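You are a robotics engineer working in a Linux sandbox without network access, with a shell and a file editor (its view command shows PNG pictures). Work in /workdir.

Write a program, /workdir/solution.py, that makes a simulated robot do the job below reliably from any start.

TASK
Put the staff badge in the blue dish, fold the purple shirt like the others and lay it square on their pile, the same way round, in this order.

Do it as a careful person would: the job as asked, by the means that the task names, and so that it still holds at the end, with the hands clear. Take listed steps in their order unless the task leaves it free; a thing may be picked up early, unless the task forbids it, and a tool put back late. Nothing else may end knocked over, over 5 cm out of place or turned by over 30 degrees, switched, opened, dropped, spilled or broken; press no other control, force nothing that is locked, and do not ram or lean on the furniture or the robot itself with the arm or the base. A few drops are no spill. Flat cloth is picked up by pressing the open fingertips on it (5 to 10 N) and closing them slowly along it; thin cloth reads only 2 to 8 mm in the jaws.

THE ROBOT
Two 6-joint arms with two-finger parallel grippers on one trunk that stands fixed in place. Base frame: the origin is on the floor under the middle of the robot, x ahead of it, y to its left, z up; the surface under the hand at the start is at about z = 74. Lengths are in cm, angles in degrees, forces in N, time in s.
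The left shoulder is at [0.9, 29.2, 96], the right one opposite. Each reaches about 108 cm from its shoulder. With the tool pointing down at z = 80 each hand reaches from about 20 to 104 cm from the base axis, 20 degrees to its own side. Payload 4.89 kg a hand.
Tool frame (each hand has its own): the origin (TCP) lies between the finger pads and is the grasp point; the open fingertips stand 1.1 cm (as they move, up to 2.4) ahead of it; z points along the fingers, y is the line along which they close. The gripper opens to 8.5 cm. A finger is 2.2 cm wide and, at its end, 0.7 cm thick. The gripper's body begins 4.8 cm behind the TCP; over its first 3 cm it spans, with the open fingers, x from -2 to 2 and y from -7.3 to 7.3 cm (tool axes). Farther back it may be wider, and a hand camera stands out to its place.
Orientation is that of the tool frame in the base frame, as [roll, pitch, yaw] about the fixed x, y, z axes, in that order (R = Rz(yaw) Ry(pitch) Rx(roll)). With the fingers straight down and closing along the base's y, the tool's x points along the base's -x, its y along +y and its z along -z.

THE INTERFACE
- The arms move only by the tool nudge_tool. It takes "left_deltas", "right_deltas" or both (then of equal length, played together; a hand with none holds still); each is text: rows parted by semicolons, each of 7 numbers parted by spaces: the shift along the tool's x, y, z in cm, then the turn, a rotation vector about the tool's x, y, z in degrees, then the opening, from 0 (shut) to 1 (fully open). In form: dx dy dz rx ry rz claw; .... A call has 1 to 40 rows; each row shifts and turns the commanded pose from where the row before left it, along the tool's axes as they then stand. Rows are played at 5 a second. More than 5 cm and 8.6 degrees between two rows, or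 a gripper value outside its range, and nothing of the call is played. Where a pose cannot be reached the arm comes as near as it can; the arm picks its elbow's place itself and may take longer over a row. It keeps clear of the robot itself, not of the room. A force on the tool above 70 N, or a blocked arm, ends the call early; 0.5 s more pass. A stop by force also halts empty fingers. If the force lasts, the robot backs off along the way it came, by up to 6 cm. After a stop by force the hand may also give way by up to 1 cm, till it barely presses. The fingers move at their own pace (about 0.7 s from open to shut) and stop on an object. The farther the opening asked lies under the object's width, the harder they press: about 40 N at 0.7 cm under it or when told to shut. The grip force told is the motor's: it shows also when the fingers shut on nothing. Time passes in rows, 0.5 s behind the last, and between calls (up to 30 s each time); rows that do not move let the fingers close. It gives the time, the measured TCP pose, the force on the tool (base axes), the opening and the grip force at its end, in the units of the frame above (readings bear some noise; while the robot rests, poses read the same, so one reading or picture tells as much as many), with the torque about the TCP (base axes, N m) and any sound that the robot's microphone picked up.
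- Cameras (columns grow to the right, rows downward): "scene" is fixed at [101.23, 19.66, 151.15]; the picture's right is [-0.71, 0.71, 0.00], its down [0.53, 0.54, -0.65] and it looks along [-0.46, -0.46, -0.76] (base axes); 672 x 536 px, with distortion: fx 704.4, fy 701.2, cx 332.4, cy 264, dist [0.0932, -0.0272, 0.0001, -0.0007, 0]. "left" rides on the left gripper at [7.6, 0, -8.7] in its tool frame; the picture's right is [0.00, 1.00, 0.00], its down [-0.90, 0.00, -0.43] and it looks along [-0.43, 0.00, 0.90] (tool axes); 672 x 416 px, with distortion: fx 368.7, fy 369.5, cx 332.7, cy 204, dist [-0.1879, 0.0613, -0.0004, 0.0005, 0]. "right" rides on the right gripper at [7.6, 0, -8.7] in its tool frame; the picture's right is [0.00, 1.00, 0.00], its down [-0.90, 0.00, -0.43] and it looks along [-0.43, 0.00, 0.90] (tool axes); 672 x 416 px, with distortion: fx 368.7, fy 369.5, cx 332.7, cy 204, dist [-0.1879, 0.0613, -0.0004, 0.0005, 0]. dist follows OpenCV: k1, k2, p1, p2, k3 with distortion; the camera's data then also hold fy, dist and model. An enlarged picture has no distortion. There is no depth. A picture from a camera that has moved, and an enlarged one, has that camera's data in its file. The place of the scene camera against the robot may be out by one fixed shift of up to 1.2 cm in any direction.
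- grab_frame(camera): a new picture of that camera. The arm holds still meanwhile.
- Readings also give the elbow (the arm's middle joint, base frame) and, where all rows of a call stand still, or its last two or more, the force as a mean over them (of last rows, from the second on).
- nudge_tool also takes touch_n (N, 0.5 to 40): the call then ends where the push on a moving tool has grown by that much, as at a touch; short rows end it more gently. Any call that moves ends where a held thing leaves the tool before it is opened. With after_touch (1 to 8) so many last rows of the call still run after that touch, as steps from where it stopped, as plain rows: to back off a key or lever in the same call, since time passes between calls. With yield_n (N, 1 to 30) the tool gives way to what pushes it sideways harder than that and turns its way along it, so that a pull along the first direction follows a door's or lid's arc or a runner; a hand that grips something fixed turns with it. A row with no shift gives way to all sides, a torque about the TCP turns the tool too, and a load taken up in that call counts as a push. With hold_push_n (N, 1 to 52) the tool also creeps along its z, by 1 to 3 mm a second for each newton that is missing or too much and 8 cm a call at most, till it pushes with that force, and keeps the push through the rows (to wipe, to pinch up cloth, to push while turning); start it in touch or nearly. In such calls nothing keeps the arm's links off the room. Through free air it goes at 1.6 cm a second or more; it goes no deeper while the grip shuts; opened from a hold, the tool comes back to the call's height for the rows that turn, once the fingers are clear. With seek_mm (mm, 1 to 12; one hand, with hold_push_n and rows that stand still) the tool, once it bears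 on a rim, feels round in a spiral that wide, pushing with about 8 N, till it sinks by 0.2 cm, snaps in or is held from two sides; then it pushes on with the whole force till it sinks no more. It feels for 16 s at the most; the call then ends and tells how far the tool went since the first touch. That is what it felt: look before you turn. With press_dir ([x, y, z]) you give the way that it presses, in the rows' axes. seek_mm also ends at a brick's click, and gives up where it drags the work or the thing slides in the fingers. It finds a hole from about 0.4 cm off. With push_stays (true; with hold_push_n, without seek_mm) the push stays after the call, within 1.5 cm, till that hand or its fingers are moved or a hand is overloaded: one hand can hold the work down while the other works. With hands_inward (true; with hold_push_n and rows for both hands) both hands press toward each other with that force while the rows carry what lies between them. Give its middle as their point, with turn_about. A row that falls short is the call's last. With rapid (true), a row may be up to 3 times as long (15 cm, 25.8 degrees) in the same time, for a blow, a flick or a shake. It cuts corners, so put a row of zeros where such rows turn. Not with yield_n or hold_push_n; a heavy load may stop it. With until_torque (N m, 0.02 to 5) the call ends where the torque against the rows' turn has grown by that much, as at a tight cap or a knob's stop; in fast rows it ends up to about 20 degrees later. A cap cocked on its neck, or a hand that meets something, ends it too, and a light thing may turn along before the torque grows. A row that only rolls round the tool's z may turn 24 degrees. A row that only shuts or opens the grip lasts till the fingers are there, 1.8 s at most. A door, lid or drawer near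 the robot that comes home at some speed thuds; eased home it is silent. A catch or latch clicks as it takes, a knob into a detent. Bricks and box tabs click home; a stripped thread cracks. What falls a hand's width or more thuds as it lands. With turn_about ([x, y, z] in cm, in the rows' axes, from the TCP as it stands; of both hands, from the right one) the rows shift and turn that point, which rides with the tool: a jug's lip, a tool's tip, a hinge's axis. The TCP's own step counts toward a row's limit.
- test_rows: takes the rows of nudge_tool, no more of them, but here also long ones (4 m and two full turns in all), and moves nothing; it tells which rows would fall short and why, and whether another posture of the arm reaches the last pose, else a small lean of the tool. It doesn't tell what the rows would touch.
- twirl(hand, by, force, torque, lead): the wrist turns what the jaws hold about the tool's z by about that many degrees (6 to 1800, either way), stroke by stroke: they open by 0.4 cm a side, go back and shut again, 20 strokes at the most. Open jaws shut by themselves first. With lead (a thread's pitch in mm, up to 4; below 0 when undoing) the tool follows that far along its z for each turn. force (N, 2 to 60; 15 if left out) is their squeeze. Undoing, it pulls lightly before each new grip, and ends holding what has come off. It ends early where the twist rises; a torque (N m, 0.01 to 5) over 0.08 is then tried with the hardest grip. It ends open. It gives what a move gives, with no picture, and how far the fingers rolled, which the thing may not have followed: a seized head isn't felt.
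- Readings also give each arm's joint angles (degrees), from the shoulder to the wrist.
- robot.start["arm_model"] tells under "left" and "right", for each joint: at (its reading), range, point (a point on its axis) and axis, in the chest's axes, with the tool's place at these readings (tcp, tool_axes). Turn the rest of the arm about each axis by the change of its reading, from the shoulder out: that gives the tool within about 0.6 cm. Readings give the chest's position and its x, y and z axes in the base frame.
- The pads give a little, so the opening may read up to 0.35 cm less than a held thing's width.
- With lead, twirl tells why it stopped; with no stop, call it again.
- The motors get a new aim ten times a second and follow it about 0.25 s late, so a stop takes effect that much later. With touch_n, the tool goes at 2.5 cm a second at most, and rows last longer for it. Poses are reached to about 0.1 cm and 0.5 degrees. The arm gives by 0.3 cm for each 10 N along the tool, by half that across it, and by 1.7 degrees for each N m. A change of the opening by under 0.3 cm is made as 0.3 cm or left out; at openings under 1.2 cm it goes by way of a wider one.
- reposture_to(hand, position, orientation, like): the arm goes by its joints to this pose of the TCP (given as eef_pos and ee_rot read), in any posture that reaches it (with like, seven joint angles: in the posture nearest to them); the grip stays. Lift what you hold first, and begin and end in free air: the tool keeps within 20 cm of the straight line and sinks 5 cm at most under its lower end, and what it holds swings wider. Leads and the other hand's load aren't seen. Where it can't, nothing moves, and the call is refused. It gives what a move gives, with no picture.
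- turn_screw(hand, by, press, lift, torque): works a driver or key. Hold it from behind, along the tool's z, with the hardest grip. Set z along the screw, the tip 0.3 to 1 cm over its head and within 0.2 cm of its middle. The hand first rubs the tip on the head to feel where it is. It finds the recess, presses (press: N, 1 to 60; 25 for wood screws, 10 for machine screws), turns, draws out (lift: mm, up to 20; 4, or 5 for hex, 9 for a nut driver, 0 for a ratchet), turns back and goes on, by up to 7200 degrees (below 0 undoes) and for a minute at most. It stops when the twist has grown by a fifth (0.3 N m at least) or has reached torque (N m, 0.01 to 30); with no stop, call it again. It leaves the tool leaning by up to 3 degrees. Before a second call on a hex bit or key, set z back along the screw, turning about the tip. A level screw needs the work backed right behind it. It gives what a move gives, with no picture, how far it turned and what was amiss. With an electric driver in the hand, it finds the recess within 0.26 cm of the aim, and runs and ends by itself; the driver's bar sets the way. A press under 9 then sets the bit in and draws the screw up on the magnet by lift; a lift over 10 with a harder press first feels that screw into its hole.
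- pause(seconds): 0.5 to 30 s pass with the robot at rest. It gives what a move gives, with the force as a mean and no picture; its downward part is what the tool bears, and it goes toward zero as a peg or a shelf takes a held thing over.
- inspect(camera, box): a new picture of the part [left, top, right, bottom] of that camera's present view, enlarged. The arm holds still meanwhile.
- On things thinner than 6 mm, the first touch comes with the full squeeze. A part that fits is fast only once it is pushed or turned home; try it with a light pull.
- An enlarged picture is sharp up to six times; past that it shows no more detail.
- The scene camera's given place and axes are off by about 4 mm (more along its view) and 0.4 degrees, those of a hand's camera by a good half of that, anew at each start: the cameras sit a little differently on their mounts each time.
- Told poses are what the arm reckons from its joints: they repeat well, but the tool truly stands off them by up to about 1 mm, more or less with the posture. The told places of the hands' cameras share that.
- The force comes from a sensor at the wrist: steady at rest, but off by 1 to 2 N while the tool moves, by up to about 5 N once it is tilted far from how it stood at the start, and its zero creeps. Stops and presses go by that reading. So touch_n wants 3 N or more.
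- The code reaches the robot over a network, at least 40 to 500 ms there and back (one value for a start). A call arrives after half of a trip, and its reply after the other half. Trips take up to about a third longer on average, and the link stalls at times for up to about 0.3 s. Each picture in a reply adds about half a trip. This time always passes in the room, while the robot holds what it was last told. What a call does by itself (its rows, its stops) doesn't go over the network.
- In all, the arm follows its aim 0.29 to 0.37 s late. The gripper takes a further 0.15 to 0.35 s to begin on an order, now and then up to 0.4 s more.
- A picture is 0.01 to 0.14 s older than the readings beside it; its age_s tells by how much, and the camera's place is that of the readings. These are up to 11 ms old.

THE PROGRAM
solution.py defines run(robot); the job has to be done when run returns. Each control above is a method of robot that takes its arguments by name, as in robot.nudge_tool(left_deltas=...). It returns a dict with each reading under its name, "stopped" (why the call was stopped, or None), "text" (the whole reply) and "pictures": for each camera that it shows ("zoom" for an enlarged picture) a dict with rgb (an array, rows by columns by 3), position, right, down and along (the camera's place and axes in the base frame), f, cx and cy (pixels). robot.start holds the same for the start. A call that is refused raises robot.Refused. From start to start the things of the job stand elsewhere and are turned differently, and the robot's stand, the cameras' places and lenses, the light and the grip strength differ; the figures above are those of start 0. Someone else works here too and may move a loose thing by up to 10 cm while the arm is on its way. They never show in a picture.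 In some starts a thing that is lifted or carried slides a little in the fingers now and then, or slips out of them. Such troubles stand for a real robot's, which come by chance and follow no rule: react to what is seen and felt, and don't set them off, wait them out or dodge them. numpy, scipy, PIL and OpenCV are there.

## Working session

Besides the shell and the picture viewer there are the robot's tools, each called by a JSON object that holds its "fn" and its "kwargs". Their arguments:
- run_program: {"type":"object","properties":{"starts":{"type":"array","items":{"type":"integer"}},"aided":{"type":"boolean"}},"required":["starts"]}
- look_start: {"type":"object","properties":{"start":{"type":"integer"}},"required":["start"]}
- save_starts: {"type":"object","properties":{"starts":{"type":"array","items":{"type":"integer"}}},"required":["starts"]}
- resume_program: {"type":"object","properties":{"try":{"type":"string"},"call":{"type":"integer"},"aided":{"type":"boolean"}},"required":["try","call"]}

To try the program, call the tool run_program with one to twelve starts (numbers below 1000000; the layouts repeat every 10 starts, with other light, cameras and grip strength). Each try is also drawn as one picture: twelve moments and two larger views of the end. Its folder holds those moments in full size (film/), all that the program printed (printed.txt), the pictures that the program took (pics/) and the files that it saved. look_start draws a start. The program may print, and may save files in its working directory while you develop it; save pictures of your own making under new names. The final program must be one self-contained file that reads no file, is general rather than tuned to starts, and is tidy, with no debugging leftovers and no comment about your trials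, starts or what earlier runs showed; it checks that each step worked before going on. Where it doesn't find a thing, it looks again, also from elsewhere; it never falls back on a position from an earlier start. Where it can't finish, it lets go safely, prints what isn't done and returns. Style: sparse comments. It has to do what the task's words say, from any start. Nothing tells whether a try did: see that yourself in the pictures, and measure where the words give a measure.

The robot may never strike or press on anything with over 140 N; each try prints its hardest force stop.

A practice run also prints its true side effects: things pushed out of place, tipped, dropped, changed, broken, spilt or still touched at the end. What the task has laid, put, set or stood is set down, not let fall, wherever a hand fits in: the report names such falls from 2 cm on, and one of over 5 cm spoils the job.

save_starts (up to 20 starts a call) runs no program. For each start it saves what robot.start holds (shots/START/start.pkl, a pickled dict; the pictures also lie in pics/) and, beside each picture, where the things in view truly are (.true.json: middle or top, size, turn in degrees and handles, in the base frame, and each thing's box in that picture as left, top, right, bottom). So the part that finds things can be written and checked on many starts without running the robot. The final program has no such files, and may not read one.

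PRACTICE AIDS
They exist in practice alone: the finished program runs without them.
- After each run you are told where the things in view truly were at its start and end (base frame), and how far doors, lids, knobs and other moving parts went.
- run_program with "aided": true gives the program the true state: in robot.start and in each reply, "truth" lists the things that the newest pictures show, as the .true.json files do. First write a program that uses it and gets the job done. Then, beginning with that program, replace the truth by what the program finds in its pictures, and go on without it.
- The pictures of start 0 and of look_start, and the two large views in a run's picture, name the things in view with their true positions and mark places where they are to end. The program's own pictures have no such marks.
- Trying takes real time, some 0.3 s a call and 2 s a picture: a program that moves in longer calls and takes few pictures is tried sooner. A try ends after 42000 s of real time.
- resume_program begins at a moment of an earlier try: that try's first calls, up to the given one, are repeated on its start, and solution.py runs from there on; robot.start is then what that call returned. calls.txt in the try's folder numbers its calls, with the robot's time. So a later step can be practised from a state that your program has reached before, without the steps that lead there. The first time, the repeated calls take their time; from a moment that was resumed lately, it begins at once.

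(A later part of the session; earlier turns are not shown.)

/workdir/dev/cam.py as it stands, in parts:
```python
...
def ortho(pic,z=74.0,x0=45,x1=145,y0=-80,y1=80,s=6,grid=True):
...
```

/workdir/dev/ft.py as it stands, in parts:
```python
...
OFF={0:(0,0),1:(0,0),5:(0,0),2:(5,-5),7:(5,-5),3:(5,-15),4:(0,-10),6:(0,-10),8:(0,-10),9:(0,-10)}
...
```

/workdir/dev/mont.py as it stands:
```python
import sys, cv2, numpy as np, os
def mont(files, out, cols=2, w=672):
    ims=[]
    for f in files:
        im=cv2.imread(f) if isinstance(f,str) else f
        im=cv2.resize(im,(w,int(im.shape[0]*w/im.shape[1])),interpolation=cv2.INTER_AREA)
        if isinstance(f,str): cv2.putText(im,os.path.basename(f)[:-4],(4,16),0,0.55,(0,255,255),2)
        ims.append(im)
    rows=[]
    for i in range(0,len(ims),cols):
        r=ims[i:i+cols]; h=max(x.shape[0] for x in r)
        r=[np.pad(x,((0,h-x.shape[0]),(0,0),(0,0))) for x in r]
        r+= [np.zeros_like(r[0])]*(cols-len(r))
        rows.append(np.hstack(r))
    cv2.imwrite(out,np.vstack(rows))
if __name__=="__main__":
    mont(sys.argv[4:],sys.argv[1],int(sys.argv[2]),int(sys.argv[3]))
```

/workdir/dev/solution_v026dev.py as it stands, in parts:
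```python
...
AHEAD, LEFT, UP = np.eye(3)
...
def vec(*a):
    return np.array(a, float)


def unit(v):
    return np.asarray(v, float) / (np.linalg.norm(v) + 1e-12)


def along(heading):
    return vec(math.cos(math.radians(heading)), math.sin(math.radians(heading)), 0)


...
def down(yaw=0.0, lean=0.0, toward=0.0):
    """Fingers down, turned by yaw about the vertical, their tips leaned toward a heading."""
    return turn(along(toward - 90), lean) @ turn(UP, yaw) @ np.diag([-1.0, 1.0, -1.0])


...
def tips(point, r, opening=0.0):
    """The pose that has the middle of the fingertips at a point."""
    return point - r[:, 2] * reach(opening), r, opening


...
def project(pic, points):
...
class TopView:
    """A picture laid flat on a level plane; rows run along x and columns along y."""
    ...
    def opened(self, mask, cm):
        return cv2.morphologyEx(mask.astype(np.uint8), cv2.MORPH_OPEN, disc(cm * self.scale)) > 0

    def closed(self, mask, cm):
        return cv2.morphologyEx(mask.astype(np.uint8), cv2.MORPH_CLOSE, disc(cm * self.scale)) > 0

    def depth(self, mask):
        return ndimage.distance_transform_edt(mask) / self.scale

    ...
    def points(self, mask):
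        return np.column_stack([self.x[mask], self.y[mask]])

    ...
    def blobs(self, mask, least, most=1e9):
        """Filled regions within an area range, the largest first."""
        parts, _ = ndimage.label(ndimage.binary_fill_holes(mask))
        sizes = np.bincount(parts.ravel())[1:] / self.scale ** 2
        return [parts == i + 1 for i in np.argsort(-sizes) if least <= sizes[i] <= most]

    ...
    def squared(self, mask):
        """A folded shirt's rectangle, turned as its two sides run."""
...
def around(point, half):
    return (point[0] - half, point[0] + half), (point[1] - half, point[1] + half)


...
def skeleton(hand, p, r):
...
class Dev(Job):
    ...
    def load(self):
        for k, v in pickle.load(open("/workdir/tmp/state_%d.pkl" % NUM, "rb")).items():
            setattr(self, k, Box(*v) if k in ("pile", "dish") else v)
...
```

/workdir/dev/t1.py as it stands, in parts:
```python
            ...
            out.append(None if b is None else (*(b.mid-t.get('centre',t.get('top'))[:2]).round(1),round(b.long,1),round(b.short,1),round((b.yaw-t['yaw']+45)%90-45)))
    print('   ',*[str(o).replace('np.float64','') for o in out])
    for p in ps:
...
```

View /workdir/tmp/m.png

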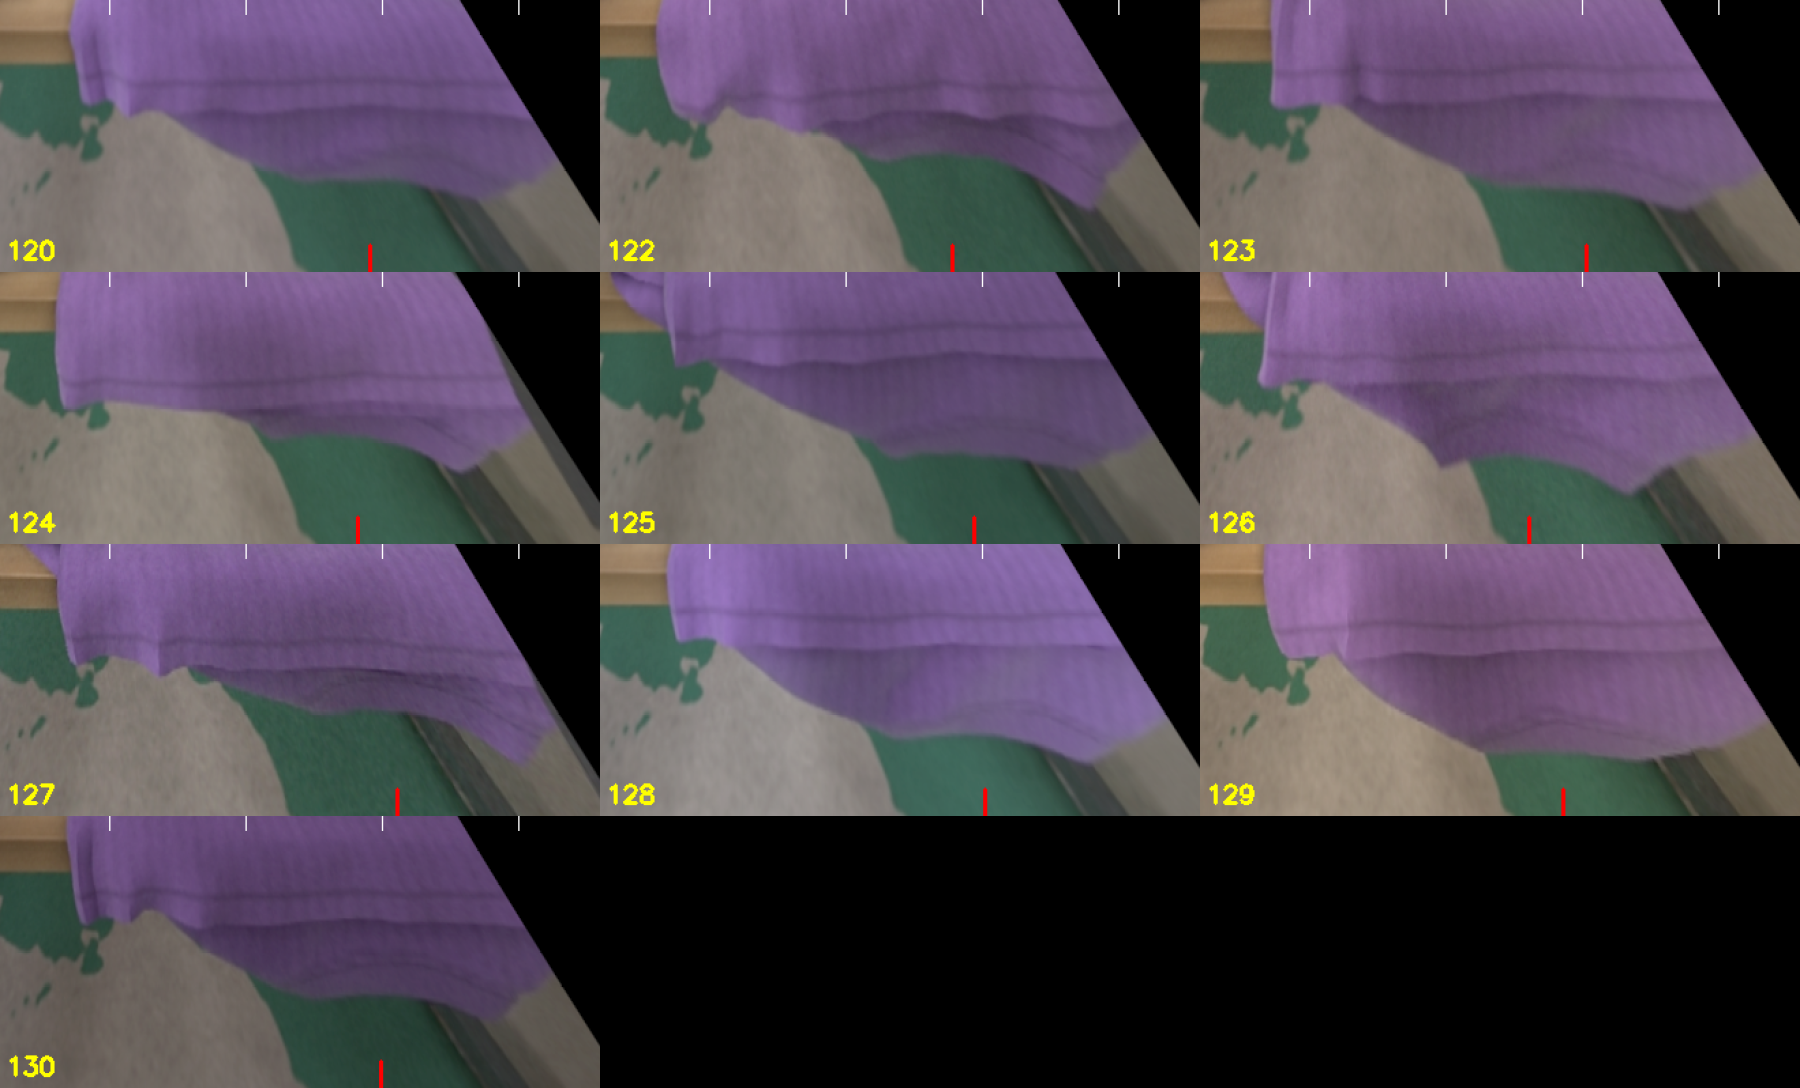

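```bash
cd /workdir/dev; for d in ../runs/023_*; do echo $(basename $d) $(grep -h " top (" $d/printed.txt | cut -d'|' -f1 | cut -d' ' -f5-) $(grep -h "final" $d/printed.txt); done | cut -c1-260; python3 - <<'E'
import json
for t in json.load(open('/workdir/shots/0/pics/000_left.true.json'))['things']+json.load(open('/workdir/shots/0/pics/000_scene.true.json'))['things']: print({k:v for k,v in t.items() if k not in('box',)})
E
sed -n '/^def find_print/,/^def /p' vis.py; sed -n '/def box/,/^def /p' vis.py; cat st2.py
```

```text
023_start80 ((79.1 29.5) 38.0 28.2 0.0 0.9) ((79.1 29.5) 37.6 27.9 1.3 0.9) ((78.8 28.9) 35.4 27.4 1.6 0.9) (75.3 28.4) (74.9 29.4) final {'centre': [77.5, 29.7, 79.3], 'top_z': 84.1}
023_start81
023_start82 ((83.3 24.8) 35.9 29.2 2.0 0.9) ((83.2 25.0) 36.2 28.0 0.9 0.9) ((84.0 24.1) 35.2 27.4 1.3 0.9) (79.5 22.6) (80.0 24.5) final {'centre': [82.4, 25.6, 79.2], 'top_z': 81.5}
023_start83 ((85.1 15.0) 37.5 28.8 0.0 0.9) ((85.1 15.1) 37.8 28.4 -0.8 0.9) ((84.1 13.8) 34.7 26.9 1.2 0.9) None (80.3 12.9) final {'centre': [83.6, 15.8, 79.1], 'top_z': 81.5}
023_start84 ((79.6 19.6) 36.5 28.0 0.0 0.9) ((79.6 19.6) 36.4 27.8 0.3 0.9) ((79.1 18.9) 34.9 27.2 1.4 0.9) (75.3 17.9) (75.2 18.0) final {'centre': [78.2, 19.8, 79.1], 'top_z': 81.6}
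023_start85 ((79.0 29.8) 35.5 28.2 0.0 0.9) ((79.2 29.8) 35.5 27.5 1.2 0.9) ((79.2 29.2) 34.9 27.1 1.4 0.9) (75.7 30.8) (75.3 30.1) final {'centre': [78.0, 30.3, 79.2], 'top_z': 81.7}
023_start86 ((79.9 20.0) 37.0 28.8 -0.6 0.9) ((80.0 20.0) 37.0 28.3 -0.3 0.9) ((79.0 19.0) 35.2 27.2 1.1 0.9) (76.2 19.0) (75.0 18.2) final {'centre': [79.0, 20.5, 79.1], 'top_z': 81.3}
023_start87 ((83.4 24.4) 35.0 28.7 1.2 0.9) ((83.3 24.5) 35.0 27.8 0.9 0.9) ((83.7 23.8) 35.1 27.3 1.8 0.9) (79.5 23.6) (79.8 24.0) final {'centre': [82.7, 24.7, 79.0], 'top_z': 82.1}
023_start88 ((77.7 18.3) 35.4 27.1 2.8 0.9) ((77.7 18.6) 35.7 25.8 1.4 0.9) ((78.8 18.7) 34.8 27.2 1.6 0.9) (73.8 17.0) (74.8 18.1) final {'centre': [76.9, 20.2, 79.7], 'top_z': 82.5}
023_start89 ((78.4 18.5) 37.2 27.7 0.0 0.9) ((78.4 18.4) 37.3 27.0 -0.3 0.9) ((78.6 18.2) 35.2 27.0 0.9 0.9) (74.8 16.2) (74.5 17.2) final {'centre': [77.6, 19.3, 79.2], 'top_z': 81.7}
023_start93 ((85.4 14.4) 37.8 27.8 0.0 0.9) ((85.4 14.5) 37.8 27.3 0.4 0.9) ((83.8 14.0) 34.9 27.4 1.1 0.9) (82.1 13.8) (79.9 12.8) final {'centre': [84.0, 14.6, 79.2], 'top_z': 81.4}
023_start96 ((80.3 19.2) 37.0 28.0 0.0 0.9) ((80.3 19.2) 37.2 27.5 0.7 0.9) ((79.0 18.7) 35.2 27.4 0.9 0.9) (76.3 18.1) (75.2 18.0) final {'centre': [79.0, 19.6, 79.2], 'top_z': 81.8}
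{'name': 'staff badge', 'centre': [69.8, -3.2, 74.8], 'size': [5.6, 3.4, 1.6], 'yaw': -46.0, 'tilt': 0, 'foot_top_z': [74.0, 75.6]}
{'name': 'dish', 'top': [75.6, -47.1, 74.4], 'size': [8.4, 11.4], 'yaw': -110.0}
{'name': 'purple work shirt', 'centre': [84.8, -19.8, 77.7], 'corners': [[77.2, -6.4, 74.2], [74.3, -31.2, 75.1], [93.4, -24.3, 79.8], [96.6, -10.0, 74.1]], 'top_z': 84.8, 'own_corners': [[75.0, -23.8, 74.2], [84.3, -16.5, 74.3], [75.7, -8.5, 74.1], [80.0, -25.5, 74.1]], 'lies_open': 0.14, 'neck': [95.5, -9.6, 74.2]}
{'name': 'blue dish', 'centre': [75.6, -47.1, 75.2], 'size': [9.0, 12.0, 2.5], 'yaw': -110.0, 'tilt': 0, 'foot_top_z': [74.0, 76.5]}
{'name': 'folded purple shirt', 'centre': [79.7, 28.9, 76.9], 'size': [28.6, 37.2, 2.0], 'yaw': -89.0, 'tilt': 0, 'foot_top_z': [76.0, 77.9]}
{'name': 'folded purple shirt', 'centre': [81.5, 28.2, 74.9], 'size': [28.6, 37.2, 2.0], 'yaw': -91.0, 'tilt': 0, 'foot_top_z': [73.6, 76.2]}
{'name': 'staff badge', 'centre': [69.8, -3.2, 74.8], 'size': [5.6, 3.4, 1.6], 'yaw': -46.0, 'tilt': 0, 'foot_top_z': [74.0, 75.6]}
{'name': 'dish', 'top': [75.6, -47.1, 74.4], 'size': [8.4, 11.4], 'yaw': -110.0}
{'name': 'purple work shirt', 'centre': [84.8, -19.8, 77.7], 'corners': [[77.2, -6.4, 74.2], [74.3, -31.2, 75.1], [93.4, -24.3, 79.8], [96.6, -10.0, 74.1]], 'top_z': 84.8, 'own_corners': [[75.0, -23.8, 74.2], [84.3, -16.5, 74.3], [75.7, -8.5, 74.1], [80.0, -25.5, 74.1]], 'lies_open': 0.14, 'neck': [95.5, -9.6, 74.2]}
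{'name': 'blue dish', 'centre': [75.6, -47.1, 75.2], 'size': [9.0, 12.0, 2.5], 'yaw': -110.0, 'tilt': 0, 'foot_top_z': [74.0, 76.5]}
{'name': 'folded purple shirt', 'centre': [79.7, 28.9, 76.9], 'size': [28.6, 37.2, 2.0], 'yaw': -89.0, 'tilt': 0, 'foot_top_z': [76.0, 77.9]}
{'name': 'folded purple shirt', 'centre': [81.5, 28.2, 74.9], 'size': [28.6, 37.2, 2.0], 'yaw': -91.0, 'tilt': 0, 'foot_top_z': [73.6, 76.2]}
def find_print(v, blob):
    """The middle of the lettering on a shirt, if it shows any."""
    marks = (v.depth(ndimage.binary_fill_holes(v.closed(blob, 3))) > 2) & (v.light > np.median(v.light[blob]) + 0.35)
    return np.median(v.points(marks), 0) if v.area(marks) > 4 else None


def find_lobes(v, blob):
    def box(self, mask):
        """The tightest rectangle round a region; its yaw is that of the longer side."""
        mid, (p, q), angle = cv2.minAreaRect(self.points(mask).astype(np.float32))
        yaw = (angle + (0 if p >= q else 90) + 90) % 180 - 90
        long, short = max(p, q), min(p, q)
        return Box(vec(*mid), long, short, yaw, self.area(mask) / max(long * short, 1e-6))

    def squared(self, mask):
        """A folded shirt's rectangle, turned as its two sides run."""
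        b, points = self.box(mask), self.points(mask)
        mid, yaw = b.mid, b.yaw
        for _ in range(2):
            axes = np.array([along(yaw)[:2], along(yaw + 90)[:2]])
            s, t = axes @ (points - mid).T
            marks = np.linspace(-0.4, 0.33, 12) * b.long
            sides = np.array([np.percentile(t[abs(s - m) < 0.6], (0, 100)) for m in marks])
            slope, offset = np.polyfit(marks, sides.mean(1), 1)
            mid, yaw = mid + vec((s.min() + s.max()) / 2, offset) @ axes, yaw + math.degrees(slope)
        return Box(mid, np.ptp(s), np.median(np.diff(sides)), yaw, b.fill)


Box = namedtuple("Box", "mid long short yaw fill")
ROOM = ((35, 125), (-100, 80))


def around(point, half):
import sys,glob,re
from cam import *
from mont import mont
OFF={0:(0,0),1:(0,0),5:(0,0),2:(5,-5),7:(5,-5),3:(5,-15),4:(0,-10),6:(0,-10),8:(0,-10),9:(0,-10)}
# st2.py run starts cam idx,idx cols width [raw | x0 x1 y0 y1 z]
ims=[]
for n in sys.argv[2].split(','):
    d='../runs/%s_start%s'%(sys.argv[1],n); n=int(n); ox,oy=OFF[n%10]
    fs=sorted(glob.glob(d+'/pics/*_%s.png'%sys.argv[3]))
    for k in sys.argv[4].split(','):
        f=fs[int(k)]
        if len(sys.argv)==8: im=cv2.imread(f)
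        else:
            b=list(map(float,sys.argv[7:12])) if len(sys.argv)>8 else [50,105,-50,22,75]
            im=ortho(load(f),b[4],b[0]+ox,b[1]+ox,b[2]+oy,b[3]+oy,9)[:,:,::-1].copy()
        cv2.putText(im,"%d %s"%(n,f[-13:-4]),(30,40),0,1,(0,255,255),2)
        ims.append(im)
mont(ims,'../tmp/m.png',int(sys.argv[5]),int(sys.argv[6]))
```

```bash
cd /workdir/dev; ls ../runs/026_start120/film; cat > g4.py <<'E'
from ft import *
import re,os
F=[]
for d in sorted(glob.glob('../runs/02[2-6]_start*')):
    t=open(d+'/printed.txt').read()
    m=re.search(r't(\d+) r\d+ side laid',t); m2=re.search(r't(\d+) r\d+ laid',t)
    if not m or not m2: continue
    for f in glob.glob(d+'/film/*.png'):
        k=re.findall(r'(\d+\.?\d*)s',os.path.basename(f))
        if k and int(m[1])-1.5<=float(k[-1])<=int(m2[1])+1: F.append(f); print(f,m[1],m2[1])
mont(F,'../tmp/m.png',5,380)
E
python3 g4.py
```

```text
00_0s.png
01_21s.png
02_39s.png
03_57s.png
04_75s.png
05_89s.png
06_117s.png
07_145s.png
08_163s.png
09_197s.png
10_222s.png
11_247s.png
../runs/022_start66/film/08_153s.png 153 160
../runs/022_start67/film/08_179s.png 179 186
../runs/022_start68/film/08_159s.png 159 166
../runs/022_start69/film/09_221s.png 212 220
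../runs/022_start70/film/09_192s.png 183 191
../runs/022_start74/film/09_190s.png 183 190
../runs/023_start89/film/09_166s.png 160 166
../runs/023_start96/film/09_205s.png 196 204
```

View /workdir/tmp/m.png

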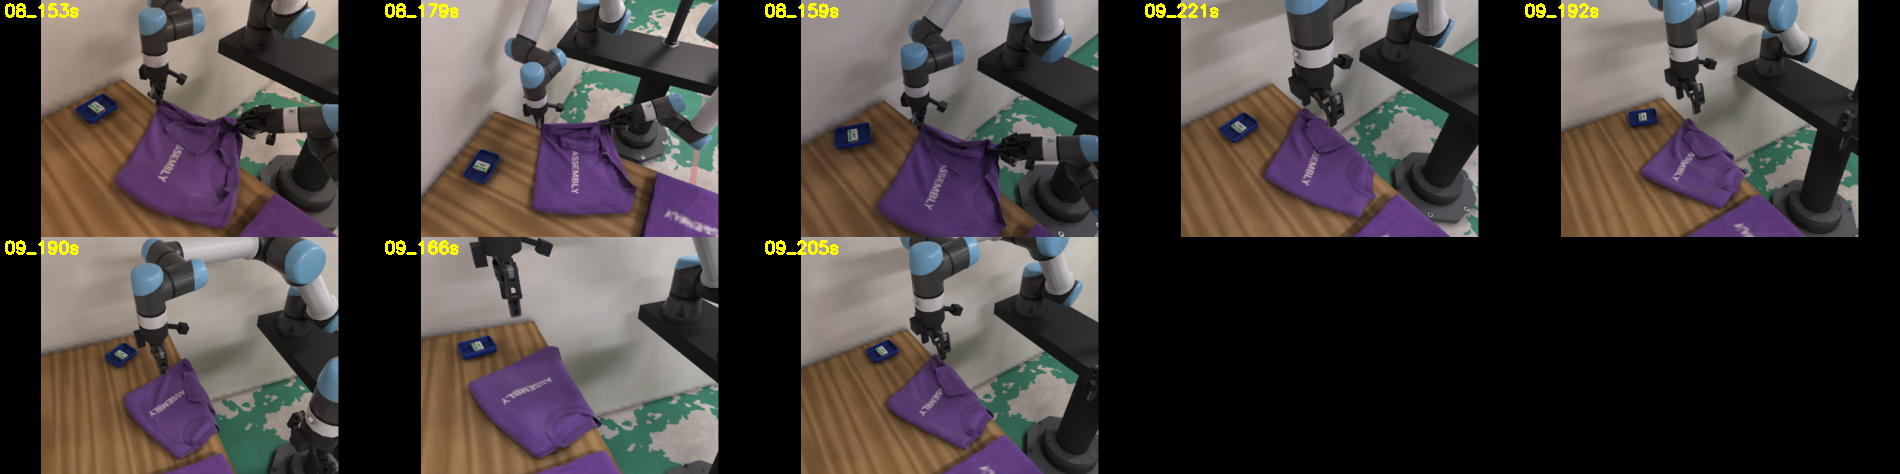

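```bash
cd /workdir/dev; cat > g5.py <<'E'
import glob,json,numpy as np
G={}; exec(open('/workdir/dev/solution_v026dev.py').read(),G); globals().update(G)
cams=[json.load(open(f)) for f in glob.glob('/workdir/shots/*/pics/000_scene.json')+glob.glob('/workdir/runs/02[2-6]*/pics/000_scene.json')]
for name,o,L,R in (('0',(0,0),(53.5,-12.4,78.4),(64.1,-34.0,78.8)),('3',(5,-15),(57.9,-27.6,78.5),(70,-47.7,78.5)),('7',(5,-5),(59.5,-16.8,78.3),(69.5,-38,78.7))):
    z,y=unit(vec(4.7,-8.1,-3.4)),unit(vec(8.66,5,0)); rl=np.column_stack([np.cross(y,z),y,z])
    segs=skeleton('left',*tips(vec(*L),rl)[:2])+skeleton('right',*tips(vec(*R),down(-60))[:2])
    crease=vec(59.9+o[0]+18,14.6+o[1]-12.5,74)-11.5*along(120)
    pts=[crease+s*along(120)+t*along(210)+UP for s in (-3,0,3) for t in range(-4,24,2)]
    out=[]
    for c in cams:
        c={k:(np.array(v) if isinstance(v,list) else v) for k,v in c.items()}
        uv=project(c,np.array(pts)); inside=((uv>0)&(uv<(672,536))).all(1)
        hid=[]
        for p in pts:
            ray=p+np.linspace(0,1,60)[:,None]*(c['position']-p)
            hid.append(min(np.linalg.norm(ray[:,None]-(a+np.linspace(0,1,9)[:,None]*(b-a))[None],axis=2).min()-k for n,a,b,k in segs)<0.5)
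        out.append((round(1-inside.mean(),2),round(np.mean(hid),2),tuple(np.round(c['position']))))
    print(name,len(out),[x for x in out if x[0]>0 or x[1]>0])
E
python3 g5.py | sed 's/np.float64//g' | cut -c1-1200
```

```text
0 88 [((0.02), (0.0), ((82.0), (22.0), (160.0))), ((0.05), (0.0), ((86.0), (25.0), (154.0))), ((0.26), (0.0), ((110.0), (5.0), (150.0))), ((0.07), (0.0), ((115.0), (-6.0), (151.0))), ((0.02), (0.0), ((101.0), (20.0), (151.0))), ((0.02), (0.0), ((107.0), (29.0), (141.0))), ((0.05), (0.0), ((70.0), (22.0), (155.0))), ((0.1), (0.0), ((104.0), (13.0), (152.0))), ((0.05), (0.0), ((109.0), (3.0), (160.0))), ((0.02), (0.0), ((111.0), (10.0), (155.0))), ((0.02), (0.0), ((82.0), (25.0), (156.0))), ((0.02), (0.0), ((106.0), (17.0), (144.0))), ((0.24), (0.0), ((94.0), (6.0), (160.0))), ((0.02), (0.0), ((98.0), (27.0), (144.0))), ((0.07), (0.0), ((108.0), (17.0), (149.0))), ((0.12), (0.0), ((104.0), (16.0), (153.0))), ((0.26), (0.0), ((104.0), (12.0), (153.0))), ((0.02), (0.0), ((82.0), (43.0), (133.0))), ((0.1), (0.0), ((72.0), (38.0), (142.0))), ((0.02), (0.0), ((107.0), (23.0), (147.0))), ((0.02), (0.0), ((64.0), (40.0), (141.0)))]
3 88 [((0.07), (0.0), ((110.0), (5.0), (150.0))), ((0.07), (0.0), ((111.0), (-20.0), (156.0))), ((0.02), (0.0), ((104.0), (12.0), (153.0)))]
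7 88 [((0.29), (0.0), ((110.0), (5.0), (150.0))), ((0.14), (0.0), ((115.0), (-6.0), (151.0))), ((0.02), (0.0), ((101.0), (20.0), (151.0))), ((0.07), (0.0), ((108.0), (0.0), (160.0))), ((0.02), (0.0), ((107.0), (29.0), (141.0))), ((0.07), (0.0), ((106.0), (5.0), (154.0))), ((0.1), (0.0), ((104.0), (13.0), (152.0))), ((0.1), (0.0), ((114.0), (-9.0), (157.0))), ((0.1), (0.0), ((111.0), (-20.0), (156.0))), ((0.07), (0.0), ((109.0), (3.0), (160.0))), ((0.07), (0.0), ((111.0), (10.0), (155.0))), ((0.02), (0.0), ((106.0), (17.0), (144.0))), ((0.05), (0.0), ((119.0), (14.0), (141.0))), ((0.19), (0.0), ((94.0), (6.0), (160.0))), ((0.07), (0.0), ((108.0), (17.0), (149.0))), ((0.12), (0.0), ((104.0), (16.0), (153.0))), ((0.26), (0.0), ((104.0), (12.0), (153.0))), ((0.02), (0.0), ((107.0), (23.0), (147.0)))]
```

```bash
cd /workdir/dev; python3 - <<'E'
import cv2,numpy as np
im=cv2.imread('../runs/022_start66/film/08_153s.png'); print(im.shape, np.flatnonzero(im.sum((0,2))>0)[[0,-1]])
E
python3 f2.py '02[23]' | awk '{print $1,$17,$18,$11,$12,$13,$14}' | tr '\n' ';'
cat > g6.py <<'E'
from ft import *
import re,os,cv2
def marks(v,blob):
    m=(v.depth(ndimage.binary_fill_holes(v.closed(blob,3)))>0.6)&(v.light>np.median(v.light[blob])+0.3)
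    return m
ims=[]
for d in sorted(glob.glob('../runs/02[2-6]_start*')):
    t=open(d+'/printed.txt').read(); n=int(d.split('start')[-1])
    m=re.search(r't(\d+) r\d+ side laid',t); m2=re.search(r't(\d+) r\d+ laid',t)
    if not m or not m2: continue
    for f in glob.glob(d+'/film/*.png'):
        k=re.findall(r'(\d+\.?\d*)s',os.path.basename(f))
        if k and int(m[1])-1.5<=float(k[-1])<=int(m2[1])+4:
            p=L(d+'/pics/000_scene.png'); im=cv2.imread(f); c=np.flatnonzero(im.sum((0,2))>0)
            p['rgb']=cv2.resize(im[:,c[0]:c[-1]+1],(672,536),interpolation=cv2.INTER_CUBIC)[...,::-1]
            o=OFF[n%10]; bp=14.6+o[1]; e=59.9+o[0]
            crease=vec(e+18,bp-(12.5 if '026' in d else 9.5),74)-11.5*along(120)
            v=TopView(p,74.8,((e-1,e+48),(bp-55,bp-1.2)))
            b=v.blobs(v.opened(v.cloth,.5),150)[0]; M=marks(v,b)
            ax=np.array([along(120)[:2],along(210)[:2]])
            s,t_=ax@(v.points(b)-crease[:2]).T; qs,qt=ax@(v.points(M)-crease[:2]).T
            k=(abs(qs)<8)&(qt<14); 
            y=np.percentile(qt[k],1) if k.sum()>20 else np.nan; at=np.median(qs[k])
            print(n,'gap %.1f'%(y-np.percentile(t_[abs(s-at)<2],.5)),'at %.1f'%at,k.sum()/16)
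            uv=project(p,np.dstack([v.x,v.y,v.x*0+74.8])).astype(np.float32); I=cv2.remap(np.ascontiguousarray(p['rgb'][...,::-1]),uv[...,0],uv[...,1],1); I[M]=(0,255,0); I[~b&~M]//=2
            I=I[::-1,::-1].copy(); cv2.putText(I,str(n),(4,20),0,.6,(0,255,255),2); ims.append(I)
mont(ims,'../tmp/m.png',5,330)
E
echo; python3 g6.py
```

```text
(400, 640, 3) [ 69 569]
n shoulder | crease t(3,10,18,26) cross° print°;60 4.9 14.5 1.3 -0.4 -0.9 -1.2;61 5.1 15.0 -2.8 -3.3 -3.5 -3.3;63 6.2 14.6 -0.0 -0.8 -1.1 -1.1;65 6.7 16.1 -0.3 -1.4 -2.0 -2.3;66 7.4 12.8 -0.3 -2.8 -4.0 -4.1;67 6.7 15.5 -0.1 -1.6 -2.4 -3.2;68 6.8 14.5 0.9 -0.7 -1.4 -1.7;69 3.8 14.4 0.4 -1.0 -1.8 -1.9;70 3.6 13.1 -0.8 -1.3 -1.5 -1.0;72 6.7 14.6 0.2 -1.3 -2.1 -2.6;74 5.2 14.1 0.4 -1.1 -1.9 -2.0;78 5.3 14.1 0.3 -0.9 -1.4 -1.6;80 3.0 14.6 0.9 -0.4 -1.1 -1.1;81 2.0 14.6 -0.3 -1.0 -1.2 -1.0;82 3.2 13.3 0.8 -0.2 -0.7 -0.8;83 0.4 14.2 -0.2 -0.6 -0.5 -0.3;84 5.5 14.2 1.1 -0.9 -1.7 -2.2;85 4.8 13.9 -1.1 -1.8 -2.1 -2.2;86 4.8 14.8 0.7 -0.6 -1.3 -1.4;87 5.0 13.8 0.4 -0.3 -0.7 -0.8;88 2.0 12.3 -0.6 -1.7 -2.5 -2.3;89 4.6 14.3 1.8 0.1 -1.2 -1.6;93 5.4 15.7 1.2 -0.4 -1.0 -0.9;96 4.1 14.5 1.3 0.0 -0.7 -1.0;
66 gap 8.6 at -3.1 15.5
67 gap 7.3 at -1.1 22.3125
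68 gap 7.3 at -2.5 17.75
69 gap 4.6 at -0.5 20.875
70 gap 4.1 at -2.8 22.4375
74 gap 5.7 at -2.1 17.4375
89 gap 5.7 at -4.2 17.0625
96 gap 5.0 at -2.1 16.8125
```

View /workdir/tmp/m.png

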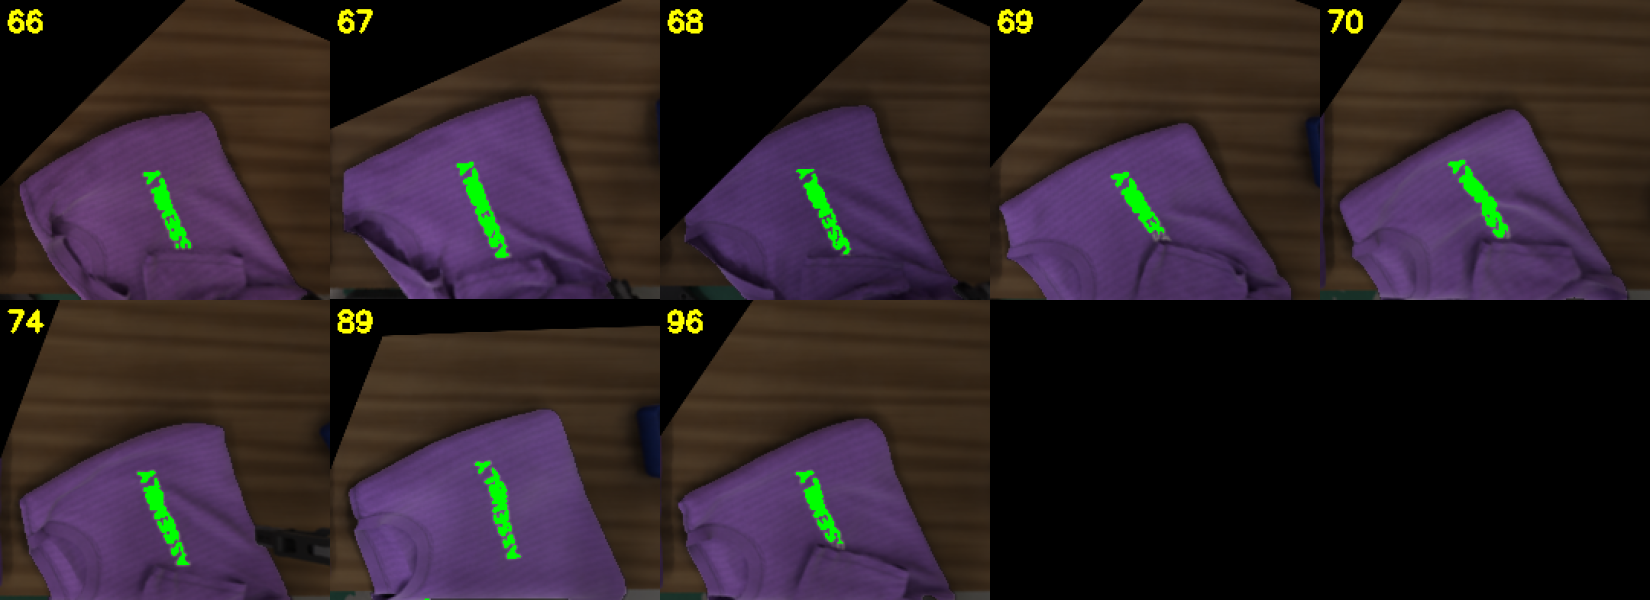

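```bash
cd /workdir/dev; cat > g7.py <<'E'
from ft import *
import cv2
ims=[]
for d in sorted(glob.glob('../runs/02[346]_start*')):
    n=int(d.split('start')[-1]); o=OFF[n%10]
    f=sorted(glob.glob(d+'/pics/*_left.png'))[2]; p=L(f)
    v=TopView(p,77.8,around(vec(79,28.9)+o,26)); b=v.blobs(v.cloth,300)[0]; B=v.squared(b)
    m=(v.depth(ndimage.binary_fill_holes(v.closed(b,3)))>2)&(v.light>np.median(v.light[b])+0.3)
    t=(v.points(m)-B.mid)@along(B.yaw+90)[:2]; lo,hi=np.percentile(t,(1,99))
    print(n,'%.1f %.1f gap %.1f c %.2f;'%(lo,hi,(B.short-hi+lo)/2,np.percentile(v.light[m],90)-np.median(v.light[b])),end=' ')
    if n in (83,120,123,124,127): ims.append(ortho(p,77.8,58+o[0],102+o[0],7+o[1],51+o[1],9)[:,:,::-1].copy())
ims.append(cv2.imread(sorted(glob.glob('../runs/023_start83/pics/*_left.png'))[-2]))
mont(ims,'../tmp/m.png',3,400)
E
python3 g7.py
```

```text
80 -8.4 8.9 gap 4.9 c 0.60; 81 -8.4 8.9 gap 4.9 c 0.61; 82 -8.7 8.9 gap 4.9 c 0.61; 83 -8.6 8.7 gap 5.1 c 0.65; 84 -8.6 8.6 gap 4.8 c 0.62; 85 -8.5 8.7 gap 4.7 c 0.63; 86 -8.6 8.7 gap 4.9 c 0.63; 87 -8.6 8.7 gap 4.8 c 0.60; 88 -8.5 8.5 gap 4.8 c 0.61; 89 -8.5 8.8 gap 4.8 c 0.64; 93 -8.6 8.5 gap 4.9 c 0.65; 96 -8.6 8.7 gap 4.8 c 0.65; 100 -8.5 8.8 gap 4.9 c 0.66; 101 -8.4 8.9 gap 4.8 c 0.65; 102 -8.6 8.7 gap 4.8 c 0.61; 103 -8.6 8.6 gap 5.0 c 0.64; 104 -8.7 8.8 gap 4.8 c 0.64; 105 -8.3 8.8 gap 4.8 c 0.64; 106 -8.7 8.6 gap 4.8 c 0.62; 107 -8.4 8.9 gap 4.8 c 0.62; 108 -8.7 8.8 gap 4.9 c 0.64; 109 -8.5 8.5 gap 4.9 c 0.63; 110 -8.3 8.8 gap 4.8 c 0.64; 113 -8.7 8.6 gap 4.9 c 0.64; 120 -8.4 8.9 gap 4.9 c 0.62; 121 -8.4 8.9 gap 4.8 c 0.65; 122 -8.5 8.8 gap 4.9 c 0.62; 123 -8.6 8.7 gap 5.0 c 0.64; 124 -8.4 8.7 gap 4.8 c 0.63; 125 -8.4 8.9 gap 4.8 c 0.65; 126 -8.6 8.6 gap 4.8 c 0.64; 127 -8.3 8.7 gap 4.9 c 0.63; 128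 -8.6 8.7 gap 4.9 c 0.64; 129 -8.6 8.7 gap 4.8 c 0.66; 130 -8.4 8.8 gap 4.9 c 0.66; 133 -8.6 8.6 gap 4.9 c 0.68; 
```

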